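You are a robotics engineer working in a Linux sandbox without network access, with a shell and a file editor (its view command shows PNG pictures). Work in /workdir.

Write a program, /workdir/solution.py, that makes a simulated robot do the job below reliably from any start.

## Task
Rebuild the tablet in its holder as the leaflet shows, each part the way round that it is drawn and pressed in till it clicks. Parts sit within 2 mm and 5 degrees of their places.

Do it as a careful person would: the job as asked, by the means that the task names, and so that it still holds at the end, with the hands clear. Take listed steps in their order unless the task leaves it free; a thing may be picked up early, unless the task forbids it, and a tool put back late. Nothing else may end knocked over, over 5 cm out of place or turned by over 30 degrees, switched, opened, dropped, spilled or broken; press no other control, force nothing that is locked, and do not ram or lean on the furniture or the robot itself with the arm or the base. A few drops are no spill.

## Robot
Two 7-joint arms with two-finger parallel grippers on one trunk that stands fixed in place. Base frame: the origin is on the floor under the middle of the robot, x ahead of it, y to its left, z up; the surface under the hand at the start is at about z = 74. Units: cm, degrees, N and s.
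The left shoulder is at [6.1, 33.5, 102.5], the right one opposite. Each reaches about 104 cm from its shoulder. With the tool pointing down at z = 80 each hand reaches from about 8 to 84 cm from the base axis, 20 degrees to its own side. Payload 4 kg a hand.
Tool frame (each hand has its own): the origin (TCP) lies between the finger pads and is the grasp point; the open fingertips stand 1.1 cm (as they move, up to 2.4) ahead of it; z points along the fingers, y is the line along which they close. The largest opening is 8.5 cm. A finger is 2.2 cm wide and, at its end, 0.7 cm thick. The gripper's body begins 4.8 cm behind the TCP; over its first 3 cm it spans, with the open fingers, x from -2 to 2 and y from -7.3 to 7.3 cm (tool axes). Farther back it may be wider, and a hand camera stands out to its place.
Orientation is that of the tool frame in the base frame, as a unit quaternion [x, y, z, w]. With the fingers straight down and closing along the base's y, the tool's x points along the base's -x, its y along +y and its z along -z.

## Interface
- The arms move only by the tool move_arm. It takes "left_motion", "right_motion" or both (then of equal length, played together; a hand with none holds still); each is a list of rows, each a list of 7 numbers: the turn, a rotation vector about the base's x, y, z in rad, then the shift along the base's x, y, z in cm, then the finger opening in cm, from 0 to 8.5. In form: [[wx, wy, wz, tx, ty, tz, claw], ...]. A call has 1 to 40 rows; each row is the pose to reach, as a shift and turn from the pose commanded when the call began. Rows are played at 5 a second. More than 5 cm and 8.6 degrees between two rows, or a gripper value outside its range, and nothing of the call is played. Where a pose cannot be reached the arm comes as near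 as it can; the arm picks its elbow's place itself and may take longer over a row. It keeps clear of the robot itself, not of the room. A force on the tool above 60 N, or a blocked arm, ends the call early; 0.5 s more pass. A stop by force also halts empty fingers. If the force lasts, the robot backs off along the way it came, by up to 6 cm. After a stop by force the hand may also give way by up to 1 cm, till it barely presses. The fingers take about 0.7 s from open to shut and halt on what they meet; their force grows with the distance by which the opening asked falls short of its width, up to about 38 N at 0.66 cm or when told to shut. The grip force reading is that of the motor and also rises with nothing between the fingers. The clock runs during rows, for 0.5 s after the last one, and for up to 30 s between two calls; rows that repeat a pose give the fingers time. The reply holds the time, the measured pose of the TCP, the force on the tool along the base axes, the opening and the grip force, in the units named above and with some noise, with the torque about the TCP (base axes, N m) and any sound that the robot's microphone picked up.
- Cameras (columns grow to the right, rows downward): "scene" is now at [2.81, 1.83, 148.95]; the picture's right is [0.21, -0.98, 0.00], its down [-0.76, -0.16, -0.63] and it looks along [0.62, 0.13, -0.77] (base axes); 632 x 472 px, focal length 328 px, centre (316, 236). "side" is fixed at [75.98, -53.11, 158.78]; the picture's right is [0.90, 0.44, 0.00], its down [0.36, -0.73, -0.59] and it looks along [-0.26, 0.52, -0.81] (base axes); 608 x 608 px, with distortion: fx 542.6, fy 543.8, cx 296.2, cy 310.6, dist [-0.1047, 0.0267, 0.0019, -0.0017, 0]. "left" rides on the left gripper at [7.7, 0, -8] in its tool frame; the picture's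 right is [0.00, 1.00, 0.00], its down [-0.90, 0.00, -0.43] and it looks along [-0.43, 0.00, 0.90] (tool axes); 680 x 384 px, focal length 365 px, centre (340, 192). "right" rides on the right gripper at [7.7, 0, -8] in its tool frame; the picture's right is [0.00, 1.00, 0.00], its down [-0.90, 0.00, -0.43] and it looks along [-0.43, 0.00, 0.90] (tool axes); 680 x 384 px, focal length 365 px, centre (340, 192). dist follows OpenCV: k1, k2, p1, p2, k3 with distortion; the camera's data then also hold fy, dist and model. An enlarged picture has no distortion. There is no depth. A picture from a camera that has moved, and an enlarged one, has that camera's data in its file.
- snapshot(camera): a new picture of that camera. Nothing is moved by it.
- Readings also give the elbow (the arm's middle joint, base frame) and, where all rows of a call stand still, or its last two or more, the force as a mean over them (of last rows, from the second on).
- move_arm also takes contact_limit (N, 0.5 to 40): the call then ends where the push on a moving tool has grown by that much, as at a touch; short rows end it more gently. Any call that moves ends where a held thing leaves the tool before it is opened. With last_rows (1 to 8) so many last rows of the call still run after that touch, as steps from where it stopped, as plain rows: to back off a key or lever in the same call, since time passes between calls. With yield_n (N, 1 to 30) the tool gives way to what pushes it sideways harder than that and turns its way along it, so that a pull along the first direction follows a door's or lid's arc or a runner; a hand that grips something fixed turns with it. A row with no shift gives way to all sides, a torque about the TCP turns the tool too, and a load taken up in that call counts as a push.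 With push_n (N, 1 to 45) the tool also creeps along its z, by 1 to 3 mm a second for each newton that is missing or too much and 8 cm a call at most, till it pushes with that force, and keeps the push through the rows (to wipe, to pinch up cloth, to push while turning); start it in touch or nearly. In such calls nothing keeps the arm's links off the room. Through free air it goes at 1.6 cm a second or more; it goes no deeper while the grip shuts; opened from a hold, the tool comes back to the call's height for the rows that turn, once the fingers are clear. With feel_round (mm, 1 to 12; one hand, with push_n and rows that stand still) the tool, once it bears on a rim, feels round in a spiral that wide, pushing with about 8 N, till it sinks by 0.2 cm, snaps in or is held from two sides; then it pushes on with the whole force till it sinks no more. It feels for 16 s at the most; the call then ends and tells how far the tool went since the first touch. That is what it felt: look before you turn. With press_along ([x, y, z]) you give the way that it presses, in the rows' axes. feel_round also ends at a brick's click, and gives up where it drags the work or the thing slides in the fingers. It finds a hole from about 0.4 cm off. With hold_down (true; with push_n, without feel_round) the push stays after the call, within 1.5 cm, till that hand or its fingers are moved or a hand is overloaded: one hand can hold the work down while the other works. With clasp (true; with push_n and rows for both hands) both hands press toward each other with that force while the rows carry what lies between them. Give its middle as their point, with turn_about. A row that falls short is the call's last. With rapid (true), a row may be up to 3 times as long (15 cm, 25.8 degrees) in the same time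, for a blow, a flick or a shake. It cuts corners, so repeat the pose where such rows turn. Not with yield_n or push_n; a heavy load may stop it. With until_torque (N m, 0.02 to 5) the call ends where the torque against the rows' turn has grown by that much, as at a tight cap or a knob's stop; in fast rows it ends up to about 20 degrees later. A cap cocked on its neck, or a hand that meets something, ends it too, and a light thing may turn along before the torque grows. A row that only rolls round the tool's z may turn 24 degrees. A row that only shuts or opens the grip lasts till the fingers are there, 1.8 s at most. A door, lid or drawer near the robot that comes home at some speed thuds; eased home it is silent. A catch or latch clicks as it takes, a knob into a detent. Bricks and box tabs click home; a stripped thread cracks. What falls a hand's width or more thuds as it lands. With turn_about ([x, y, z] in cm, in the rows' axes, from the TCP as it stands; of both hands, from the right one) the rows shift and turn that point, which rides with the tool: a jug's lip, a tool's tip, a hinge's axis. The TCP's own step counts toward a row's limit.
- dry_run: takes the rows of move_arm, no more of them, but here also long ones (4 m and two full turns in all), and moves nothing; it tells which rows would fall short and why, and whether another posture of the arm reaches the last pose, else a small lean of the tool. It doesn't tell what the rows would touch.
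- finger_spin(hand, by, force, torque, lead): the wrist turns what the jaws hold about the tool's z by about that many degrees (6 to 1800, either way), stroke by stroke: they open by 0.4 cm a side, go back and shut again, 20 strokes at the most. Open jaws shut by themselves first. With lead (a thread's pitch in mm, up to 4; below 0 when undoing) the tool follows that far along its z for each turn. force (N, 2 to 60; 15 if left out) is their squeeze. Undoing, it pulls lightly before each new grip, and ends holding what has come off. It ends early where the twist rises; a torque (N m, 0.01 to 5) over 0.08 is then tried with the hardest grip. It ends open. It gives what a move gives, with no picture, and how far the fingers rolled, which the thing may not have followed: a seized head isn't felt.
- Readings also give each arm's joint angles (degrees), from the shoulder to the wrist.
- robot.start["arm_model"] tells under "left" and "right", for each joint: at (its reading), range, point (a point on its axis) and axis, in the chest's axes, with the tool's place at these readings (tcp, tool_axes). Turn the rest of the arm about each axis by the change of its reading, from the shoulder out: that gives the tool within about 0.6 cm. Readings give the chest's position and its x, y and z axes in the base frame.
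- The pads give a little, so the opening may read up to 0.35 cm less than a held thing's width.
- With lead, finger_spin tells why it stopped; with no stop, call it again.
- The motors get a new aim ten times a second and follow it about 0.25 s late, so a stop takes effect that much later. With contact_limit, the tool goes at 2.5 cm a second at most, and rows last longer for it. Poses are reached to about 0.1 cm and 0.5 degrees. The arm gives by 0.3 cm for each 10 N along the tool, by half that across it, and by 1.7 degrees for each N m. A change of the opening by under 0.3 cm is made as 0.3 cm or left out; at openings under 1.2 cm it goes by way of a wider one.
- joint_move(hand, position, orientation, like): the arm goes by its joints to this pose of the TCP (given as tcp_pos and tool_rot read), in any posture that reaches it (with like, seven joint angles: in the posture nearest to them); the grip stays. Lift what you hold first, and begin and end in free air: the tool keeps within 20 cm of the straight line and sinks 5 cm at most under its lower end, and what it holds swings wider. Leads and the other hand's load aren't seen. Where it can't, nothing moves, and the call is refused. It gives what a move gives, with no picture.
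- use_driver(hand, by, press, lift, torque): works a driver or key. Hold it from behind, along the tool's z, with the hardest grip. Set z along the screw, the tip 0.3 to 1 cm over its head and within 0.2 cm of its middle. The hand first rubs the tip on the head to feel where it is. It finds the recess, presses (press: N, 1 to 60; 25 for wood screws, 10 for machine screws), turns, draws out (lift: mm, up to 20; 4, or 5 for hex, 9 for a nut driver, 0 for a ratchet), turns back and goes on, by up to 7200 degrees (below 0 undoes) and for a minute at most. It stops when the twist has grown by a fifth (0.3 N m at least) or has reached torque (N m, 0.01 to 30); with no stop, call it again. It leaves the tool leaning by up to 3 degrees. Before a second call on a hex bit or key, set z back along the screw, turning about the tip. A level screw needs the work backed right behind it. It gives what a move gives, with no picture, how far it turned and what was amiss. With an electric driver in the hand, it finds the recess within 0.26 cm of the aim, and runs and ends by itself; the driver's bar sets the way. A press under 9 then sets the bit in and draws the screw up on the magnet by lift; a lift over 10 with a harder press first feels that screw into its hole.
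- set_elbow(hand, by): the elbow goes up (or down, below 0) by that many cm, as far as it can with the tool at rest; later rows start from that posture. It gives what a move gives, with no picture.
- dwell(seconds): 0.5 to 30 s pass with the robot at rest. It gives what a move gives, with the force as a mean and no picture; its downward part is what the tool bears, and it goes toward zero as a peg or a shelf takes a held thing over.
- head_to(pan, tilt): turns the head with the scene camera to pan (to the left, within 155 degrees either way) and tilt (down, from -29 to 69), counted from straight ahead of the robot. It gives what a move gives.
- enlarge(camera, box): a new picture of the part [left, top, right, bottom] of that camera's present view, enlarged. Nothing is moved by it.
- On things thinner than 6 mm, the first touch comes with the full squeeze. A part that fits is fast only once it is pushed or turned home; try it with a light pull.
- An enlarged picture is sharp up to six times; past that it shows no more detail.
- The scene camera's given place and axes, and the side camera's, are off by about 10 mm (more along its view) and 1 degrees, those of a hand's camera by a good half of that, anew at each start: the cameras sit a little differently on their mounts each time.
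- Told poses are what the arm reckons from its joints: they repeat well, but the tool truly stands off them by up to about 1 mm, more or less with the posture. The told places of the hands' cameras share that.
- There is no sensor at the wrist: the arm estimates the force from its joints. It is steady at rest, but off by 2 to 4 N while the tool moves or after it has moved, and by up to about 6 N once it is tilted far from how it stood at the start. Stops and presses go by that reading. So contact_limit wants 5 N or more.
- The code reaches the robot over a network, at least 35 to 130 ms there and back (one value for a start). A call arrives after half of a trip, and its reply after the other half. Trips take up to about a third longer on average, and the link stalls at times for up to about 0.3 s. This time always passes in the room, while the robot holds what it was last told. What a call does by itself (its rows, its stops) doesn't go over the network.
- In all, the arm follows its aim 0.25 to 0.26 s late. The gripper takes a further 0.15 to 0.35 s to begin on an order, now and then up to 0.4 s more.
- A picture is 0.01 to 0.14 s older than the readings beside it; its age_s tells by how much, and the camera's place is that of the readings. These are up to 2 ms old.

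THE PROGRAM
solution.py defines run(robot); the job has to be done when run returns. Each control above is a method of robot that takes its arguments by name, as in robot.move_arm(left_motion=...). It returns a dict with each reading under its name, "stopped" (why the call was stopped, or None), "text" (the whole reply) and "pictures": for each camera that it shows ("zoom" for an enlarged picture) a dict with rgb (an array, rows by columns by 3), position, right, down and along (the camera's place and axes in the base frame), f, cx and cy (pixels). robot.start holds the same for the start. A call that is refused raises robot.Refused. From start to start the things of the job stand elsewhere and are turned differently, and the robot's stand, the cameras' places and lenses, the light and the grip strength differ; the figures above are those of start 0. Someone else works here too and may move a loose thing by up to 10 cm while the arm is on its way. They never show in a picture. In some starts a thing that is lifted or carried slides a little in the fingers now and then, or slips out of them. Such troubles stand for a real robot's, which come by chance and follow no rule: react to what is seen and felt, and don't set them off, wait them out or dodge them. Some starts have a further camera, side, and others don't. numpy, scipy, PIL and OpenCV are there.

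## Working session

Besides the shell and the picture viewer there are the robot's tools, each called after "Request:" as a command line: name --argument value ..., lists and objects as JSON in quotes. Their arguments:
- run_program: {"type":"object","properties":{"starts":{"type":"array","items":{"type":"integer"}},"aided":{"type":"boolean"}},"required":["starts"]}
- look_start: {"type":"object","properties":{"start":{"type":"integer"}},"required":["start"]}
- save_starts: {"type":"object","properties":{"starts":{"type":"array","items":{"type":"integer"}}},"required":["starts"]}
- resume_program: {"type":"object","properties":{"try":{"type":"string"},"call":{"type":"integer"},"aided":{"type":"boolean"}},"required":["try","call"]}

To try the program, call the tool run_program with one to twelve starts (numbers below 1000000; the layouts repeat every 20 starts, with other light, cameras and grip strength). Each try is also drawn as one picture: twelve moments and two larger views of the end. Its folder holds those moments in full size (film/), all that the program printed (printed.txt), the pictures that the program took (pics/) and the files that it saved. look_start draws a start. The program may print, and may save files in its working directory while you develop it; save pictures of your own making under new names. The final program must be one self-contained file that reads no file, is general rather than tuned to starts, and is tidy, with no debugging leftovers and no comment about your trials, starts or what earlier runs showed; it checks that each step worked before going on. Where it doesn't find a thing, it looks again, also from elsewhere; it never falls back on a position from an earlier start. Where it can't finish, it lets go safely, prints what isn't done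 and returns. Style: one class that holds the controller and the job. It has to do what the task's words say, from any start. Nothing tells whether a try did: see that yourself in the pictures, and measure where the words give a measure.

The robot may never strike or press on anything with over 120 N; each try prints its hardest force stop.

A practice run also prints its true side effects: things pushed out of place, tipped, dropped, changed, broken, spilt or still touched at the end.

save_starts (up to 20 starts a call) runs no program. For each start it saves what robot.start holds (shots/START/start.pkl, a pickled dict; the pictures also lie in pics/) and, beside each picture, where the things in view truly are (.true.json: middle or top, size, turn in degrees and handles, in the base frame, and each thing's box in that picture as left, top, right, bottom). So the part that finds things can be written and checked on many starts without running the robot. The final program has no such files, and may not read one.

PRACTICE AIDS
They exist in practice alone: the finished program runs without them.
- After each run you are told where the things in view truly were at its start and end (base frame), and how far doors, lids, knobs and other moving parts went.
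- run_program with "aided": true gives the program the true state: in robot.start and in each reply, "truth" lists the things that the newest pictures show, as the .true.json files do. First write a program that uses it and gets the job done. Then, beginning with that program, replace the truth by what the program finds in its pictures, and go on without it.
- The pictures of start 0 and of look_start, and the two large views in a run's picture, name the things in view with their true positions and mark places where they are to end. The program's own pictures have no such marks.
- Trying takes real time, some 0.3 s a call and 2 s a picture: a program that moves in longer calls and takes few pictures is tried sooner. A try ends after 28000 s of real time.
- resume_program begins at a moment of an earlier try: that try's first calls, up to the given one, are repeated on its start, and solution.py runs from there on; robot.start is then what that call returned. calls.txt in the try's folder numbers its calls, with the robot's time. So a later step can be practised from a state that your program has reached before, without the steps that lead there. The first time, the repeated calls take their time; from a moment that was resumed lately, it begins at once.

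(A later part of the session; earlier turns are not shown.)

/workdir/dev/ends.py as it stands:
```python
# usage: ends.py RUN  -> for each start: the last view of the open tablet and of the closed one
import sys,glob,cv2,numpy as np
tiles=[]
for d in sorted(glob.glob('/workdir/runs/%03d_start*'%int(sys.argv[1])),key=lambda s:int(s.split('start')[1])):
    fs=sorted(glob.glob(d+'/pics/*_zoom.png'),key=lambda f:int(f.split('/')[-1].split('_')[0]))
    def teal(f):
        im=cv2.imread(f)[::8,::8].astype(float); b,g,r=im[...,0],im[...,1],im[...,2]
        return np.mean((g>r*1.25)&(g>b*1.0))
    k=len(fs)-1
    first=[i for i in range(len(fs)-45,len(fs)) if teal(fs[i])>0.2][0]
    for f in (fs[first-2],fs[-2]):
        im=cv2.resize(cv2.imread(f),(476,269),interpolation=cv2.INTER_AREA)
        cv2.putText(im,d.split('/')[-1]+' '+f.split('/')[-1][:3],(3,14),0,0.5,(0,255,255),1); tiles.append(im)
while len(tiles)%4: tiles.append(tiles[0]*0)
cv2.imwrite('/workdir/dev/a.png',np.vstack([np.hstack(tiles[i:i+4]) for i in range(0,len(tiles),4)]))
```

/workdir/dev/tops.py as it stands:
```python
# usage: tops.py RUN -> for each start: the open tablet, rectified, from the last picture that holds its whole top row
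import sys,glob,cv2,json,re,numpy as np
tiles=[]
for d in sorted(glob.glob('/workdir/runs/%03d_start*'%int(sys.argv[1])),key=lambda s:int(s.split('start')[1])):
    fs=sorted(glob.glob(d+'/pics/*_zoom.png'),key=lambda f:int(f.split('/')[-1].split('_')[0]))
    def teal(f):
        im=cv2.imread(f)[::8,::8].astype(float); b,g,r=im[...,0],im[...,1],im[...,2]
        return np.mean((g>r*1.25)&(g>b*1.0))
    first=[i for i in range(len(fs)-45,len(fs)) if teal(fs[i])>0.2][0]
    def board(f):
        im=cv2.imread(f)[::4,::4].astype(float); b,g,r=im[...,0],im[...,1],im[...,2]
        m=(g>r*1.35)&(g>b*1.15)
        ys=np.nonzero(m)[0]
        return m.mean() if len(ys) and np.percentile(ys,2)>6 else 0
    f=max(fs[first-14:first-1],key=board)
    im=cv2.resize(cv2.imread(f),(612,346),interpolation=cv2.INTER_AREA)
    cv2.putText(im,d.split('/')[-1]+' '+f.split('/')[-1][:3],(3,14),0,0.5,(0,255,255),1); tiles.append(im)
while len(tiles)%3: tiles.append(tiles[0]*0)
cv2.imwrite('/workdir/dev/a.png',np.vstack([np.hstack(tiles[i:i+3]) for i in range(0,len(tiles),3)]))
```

```bash
cd /workdir && cmp solution.py backups/solution_v15.py && echo same && wc -l solution.py && python3 dev/ends.py 073 && cp dev/a.png dev/ends073.png && python3 dev/tops.py 073 && cp dev/a.png dev/tops073.png
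```

```text
same
1636 solution.py
```

View /workdir/dev/ends073.png

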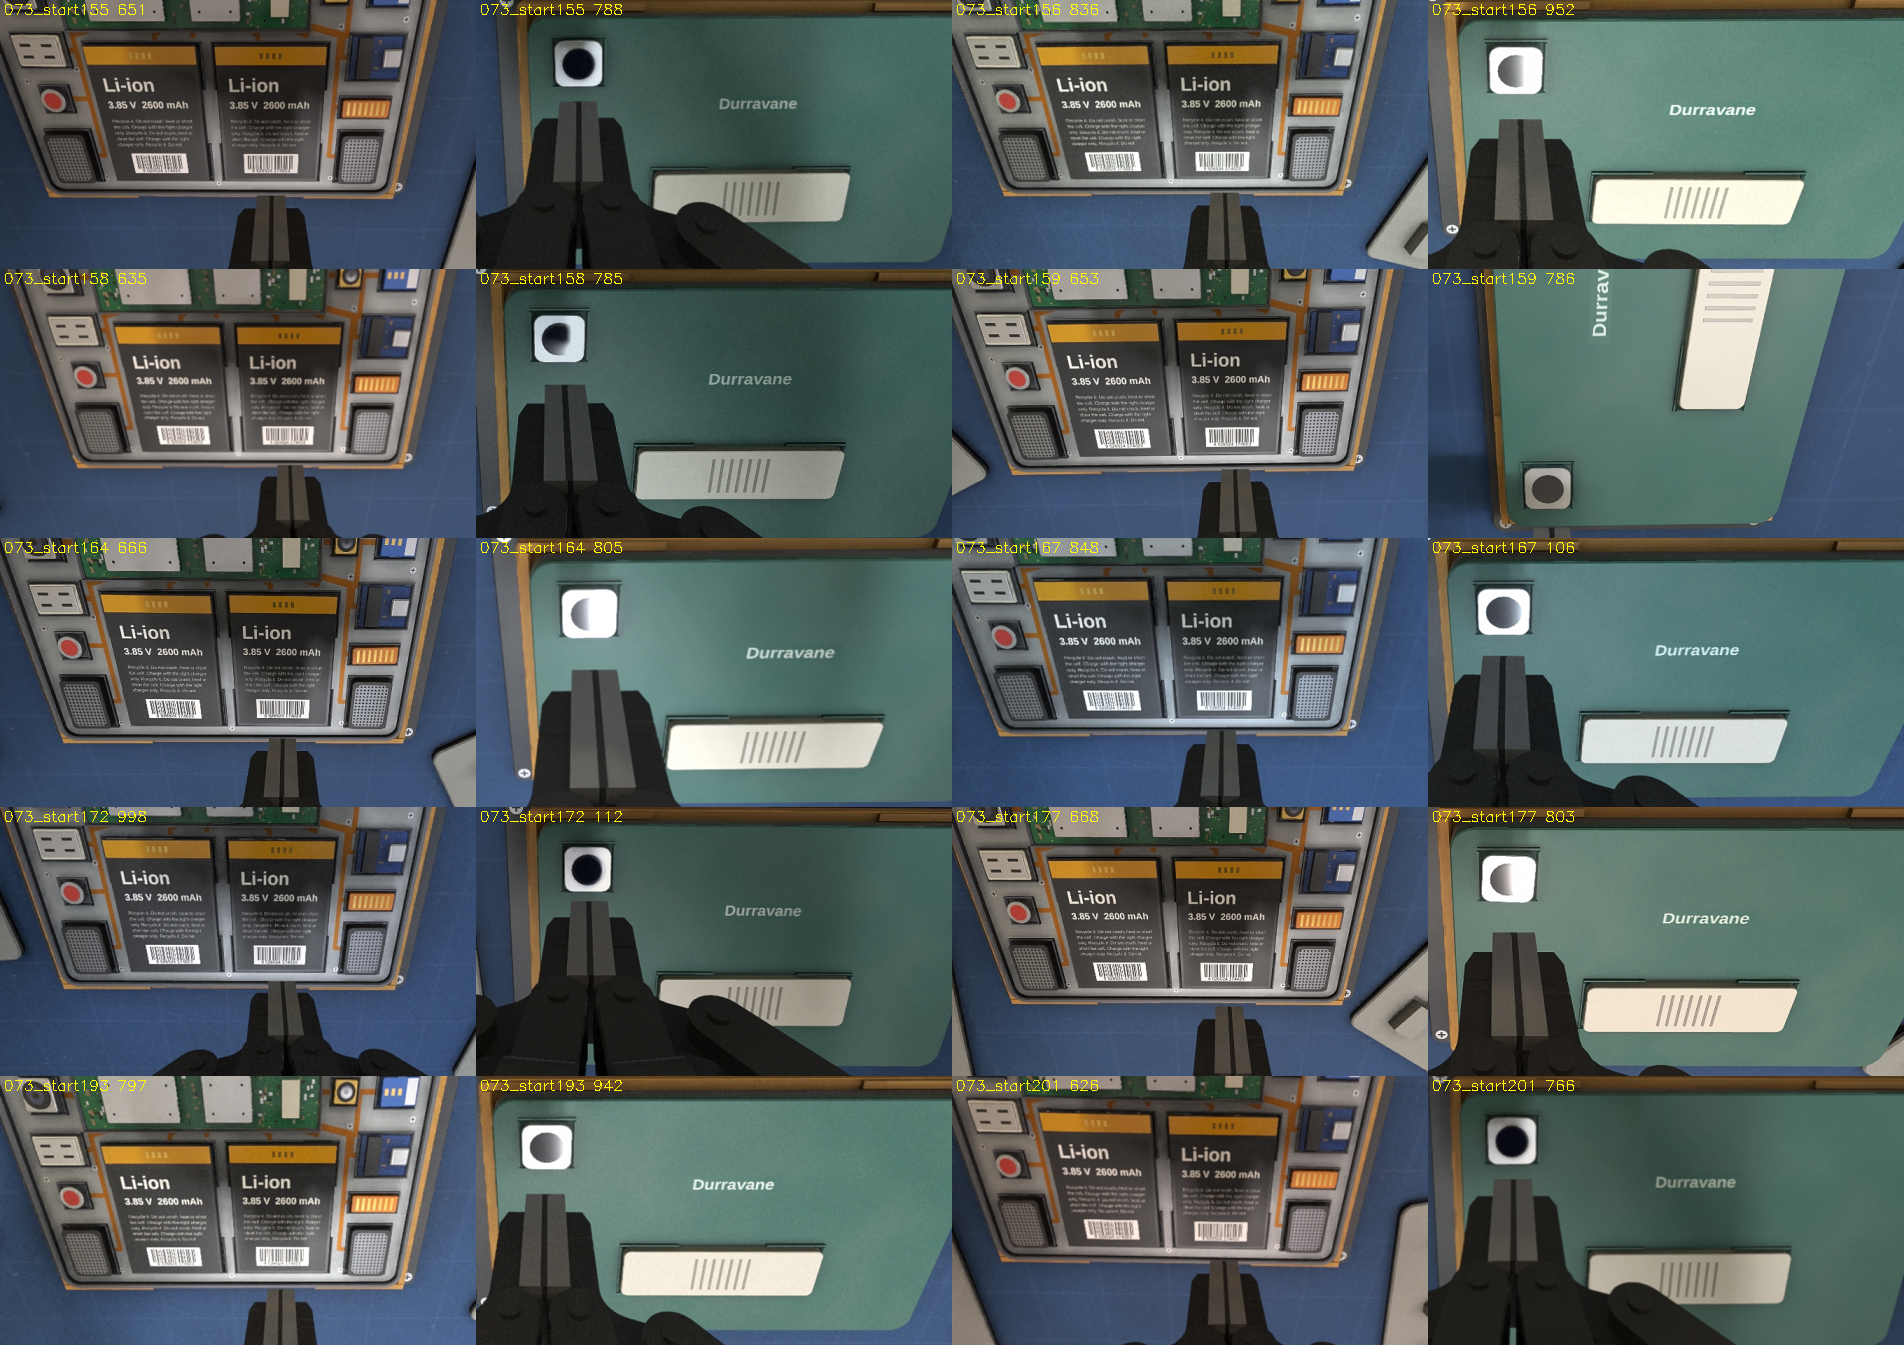

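View /workdir/dev/tops073.png

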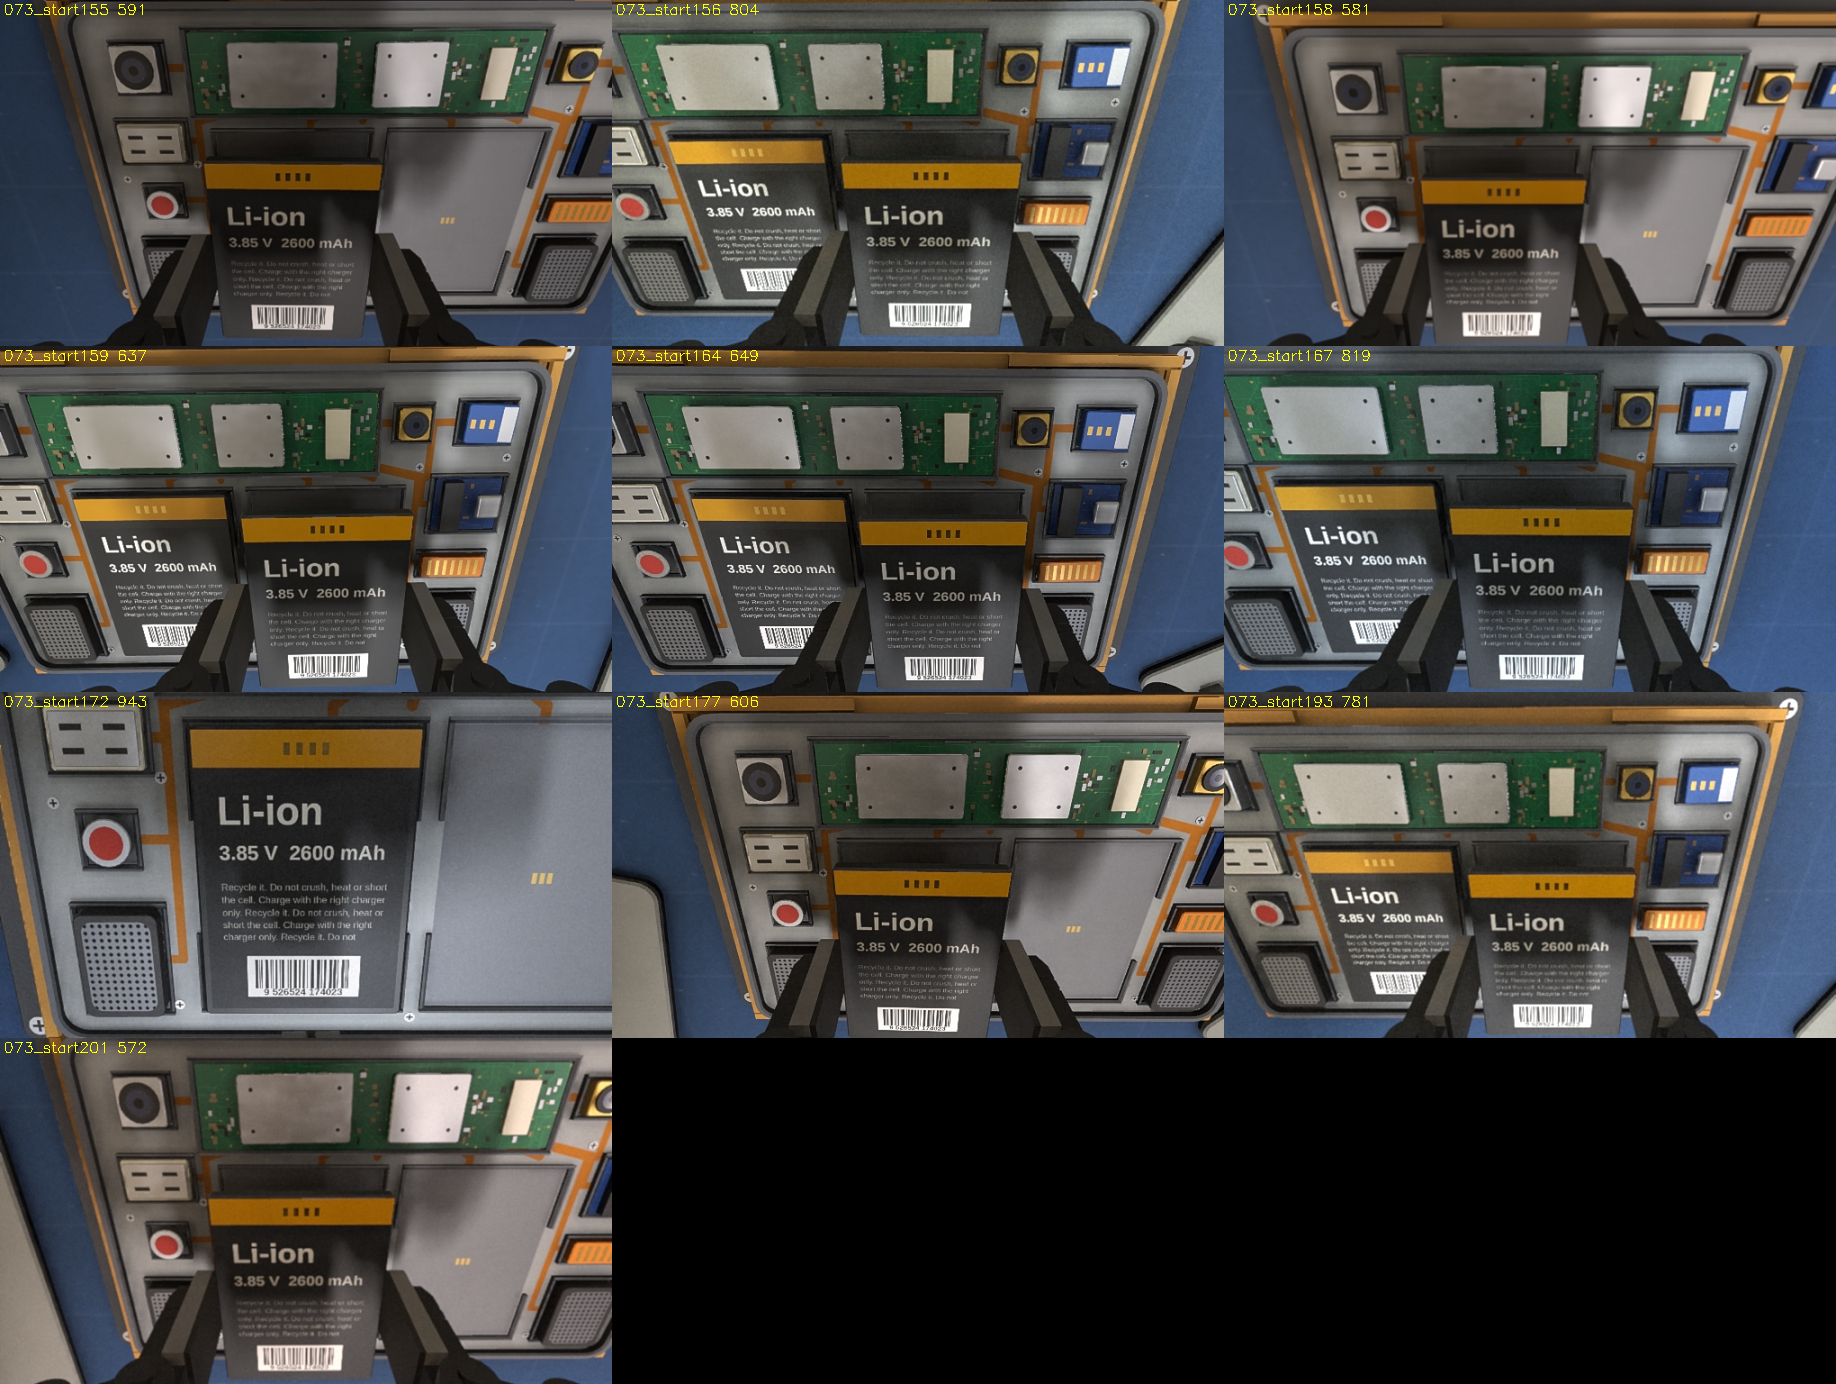

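```bash
cd /workdir; ls runs | tail -25; cat dev/ends.py dev/tops.py
```

```text
070_start145
070_start148
070_start149
070_start150
070_start151
070_start154
070_start186
071_start142
071_start143
071_start149
071_start150
072_start142
072_start143
072_start149
072_start150
073_start155
073_start156
073_start158
073_start159
073_start164
073_start167
073_start172
073_start177
073_start193
073_start201
# usage: ends.py RUN  -> for each start: the last view of the open tablet and of the closed one
import sys,glob,cv2,numpy as np
tiles=[]
for d in sorted(glob.glob('/workdir/runs/%03d_start*'%int(sys.argv[1])),key=lambda s:int(s.split('start')[1])):
    fs=sorted(glob.glob(d+'/pics/*_zoom.png'),key=lambda f:int(f.split('/')[-1].split('_')[0]))
    def teal(f):
        im=cv2.imread(f)[::8,::8].astype(float); b,g,r=im[...,0],im[...,1],im[...,2]
        return np.mean((g>r*1.25)&(g>b*1.0))
    k=len(fs)-1
    first=[i for i in range(len(fs)-45,len(fs)) if teal(fs[i])>0.2][0]
    for f in (fs[first-2],fs[-2]):
        im=cv2.resize(cv2.imread(f),(476,269),interpolation=cv2.INTER_AREA)
        cv2.putText(im,d.split('/')[-1]+' '+f.split('/')[-1][:3],(3,14),0,0.5,(0,255,255),1); tiles.append(im)
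while len(tiles)%4: tiles.append(tiles[0]*0)
cv2.imwrite('/workdir/dev/a.png',np.vstack([np.hstack(tiles[i:i+4]) for i in range(0,len(tiles),4)]))
# usage: tops.py RUN -> for each start: the open tablet, rectified, from the last picture that holds its whole top row
import sys,glob,cv2,json,re,numpy as np
tiles=[]
for d in sorted(glob.glob('/workdir/runs/%03d_start*'%int(sys.argv[1])),key=lambda s:int(s.split('start')[1])):
    fs=sorted(glob.glob(d+'/pics/*_zoom.png'),key=lambda f:int(f.split('/')[-1].split('_')[0]))
    def teal(f):
        im=cv2.imread(f)[::8,::8].astype(float); b,g,r=im[...,0],im[...,1],im[...,2]
        return np.mean((g>r*1.25)&(g>b*1.0))
    first=[i for i in range(len(fs)-45,len(fs)) if teal(fs[i])>0.2][0]
    def board(f):
        im=cv2.imread(f)[::4,::4].astype(float); b,g,r=im[...,0],im[...,1],im[...,2]
        m=(g>r*1.35)&(g>b*1.15)
        ys=np.nonzero(m)[0]
        return m.mean() if len(ys) and np.percentile(ys,2)>6 else 0
    f=max(fs[first-14:first-1],key=board)
    im=cv2.resize(cv2.imread(f),(612,346),interpolation=cv2.INTER_AREA)
    cv2.putText(im,d.split('/')[-1]+' '+f.split('/')[-1][:3],(3,14),0,0.5,(0,255,255),1); tiles.append(im)
while len(tiles)%3: tiles.append(tiles[0]*0)
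cv2.imwrite('/workdir/dev/a.png',np.vstack([np.hstack(tiles[i:i+3]) for i in range(0,len(tiles),3)]))
```

```bash
cd /workdir && grep -n -i "motor" solution.py; echo; cat runs/073_start193/printed.txt; echo; cat runs/073_start156/printed.txt; ls runs/073_start193 | head; ls dev; cat dev/yaws.py
```

```text
484:MOTOR = part("vibration motor", [disc(0, 0, 0.6, 0.4, SILVER, 0), disc(0, 0, 0.42, 0.4, RED)], 1, clear=0.2)
515:POCKETS = [(BOARD, -0.8, 4.2), (LARGE_CAMERA, -8, 4.4), (SMALL_CAMERA, 6, 4.5), (MOTOR, -8, -0.5),
933:        if turns:  # the motor shows no way round, so it is taken to lie as its neighbours do
934:            self.loose[MOTOR.name] = [shift(*pose[:3, 3]) @ turn(z=np.median(turns)) for pose in self.loose[MOTOR.name]]

wide shield: the left arm stopped: stopped in row 4 (left hand): the held thing left the tool; the commanded pose is now the measured one
The tablet is rebuilt.

vibration motor: the left arm stopped: stopped in row 13 (left hand): the held thing left the tool; the commanded pose is now the measured one
vibration motor: it had to be turned over
card reader: the left arm stopped: stopped in row 18 (left hand): the held thing left the tool; the commanded pose is now the measured one
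card reader: the left arm stopped: stopped in row 4 (left hand): the force on the tool passed its limit at 60 N (the readings are from after the stop); the commanded pose is now the measured one
battery: the left arm stopped: stopped in row 8 (left hand): the held thing left the tool; the commanded pose is now the measured one
The tablet is rebuilt.
calls.txt
film
film.png
pics
printed.txt
solution.py
a.png
b.png
ba.py
base.py
big.png
build.py
cam0_left.npy
cam0_right.npy
cover.png
cover.sh
cv.sh
debug.py
draws.py
drops.py
ed.py
ends.py
ends064.png
ends070.png
ends073.png
firsts.py
lg.sh
lib.py
m.py
meas.py
mkpairs.py
mock.py
off.py
p1.py
p142.png
p149.png
p151.png
p_146.py
p_146b.py
p_aside.py
p_boss.py
p_cover.py
p_doubt.py
p_drop.py
p_flip.py
p_lean.py
p_motor.py
p_prep.py
p_spin.py
pics.py
pops.py
recs.py
reds.py
resume.sh
rv.py
sheet.py
show.py
slips.py
small.png
small_side.png
st.sh
stp.sh
sum.py
t1.py
t10.py
t14.py
t14e.py
t14s.py
t15.py
t16.py
t17.py
t18.py
t19.py
t2.py
t3.py
t30.py
t31.py
t4.py
t5.py
t6.py
t7.py
t8.py
t8n.py
t8r.py
t9.py
tablet.png
top.py
top2.py
tops.py
tops064.png
tops070.png
tops073.png
tr.py
v.py
views.py
why.py
yaws.py
import glob,re,collections,sys
import numpy as np
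S=collections.defaultdict(list)
for f in sorted(glob.glob(sys.argv[1] if len(sys.argv)>1 else 'runs/03*/log.txt')):
    step=None; seq=[]
    def flush():
        if step and seq: S[step].append((f[5:-8],list(seq)))
    n=0
    for l in open(f):
        m=re.search(r'STEP (\d+) (.*) call',l)
        if m: flush(); step=m.group(2); seq=[]; n=0
        elif 'CHECK' in l:
            v=[float(x) for x in re.findall(r'-?\d+\.\d*',l.split('CHECK')[1].split(']')[0])]
            if len(v)==4: seq.append(('C',v))
        elif "['press']" in l: n+=1
        elif 'PRESS' in l: seq.append(('P',n)); n=0
    flush()
for k,L in S.items():
    post=[];pre=[]
    for f,seq in L:
        if len(seq)>=3 and seq[-1][0]=='C' and seq[-2][0]=='P':
            i=len(seq)-2
            while i>=0 and seq[i][0]=='P': i-=1
            if i>=0: post.append(seq[-1][1]); pre.append(seq[i][1])
    post=np.array(post);pre=np.array(pre)
    print('%-17s'%k,len(post),'pre yaw sd %.1f post yaw sd %.1f max %.1f  off max %.2f'%(pre[:,3].std(),post[:,3].std(),abs(post[:,3]).max(),np.hypot(post[:,0],post[:,1]).max()))
for f,seq in S['small camera']:
    print(f,' '.join(('%.1f'%v[3] if t=='C' else 'P%d'%v) for t,v in seq[-4:]), end=' | ')
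```

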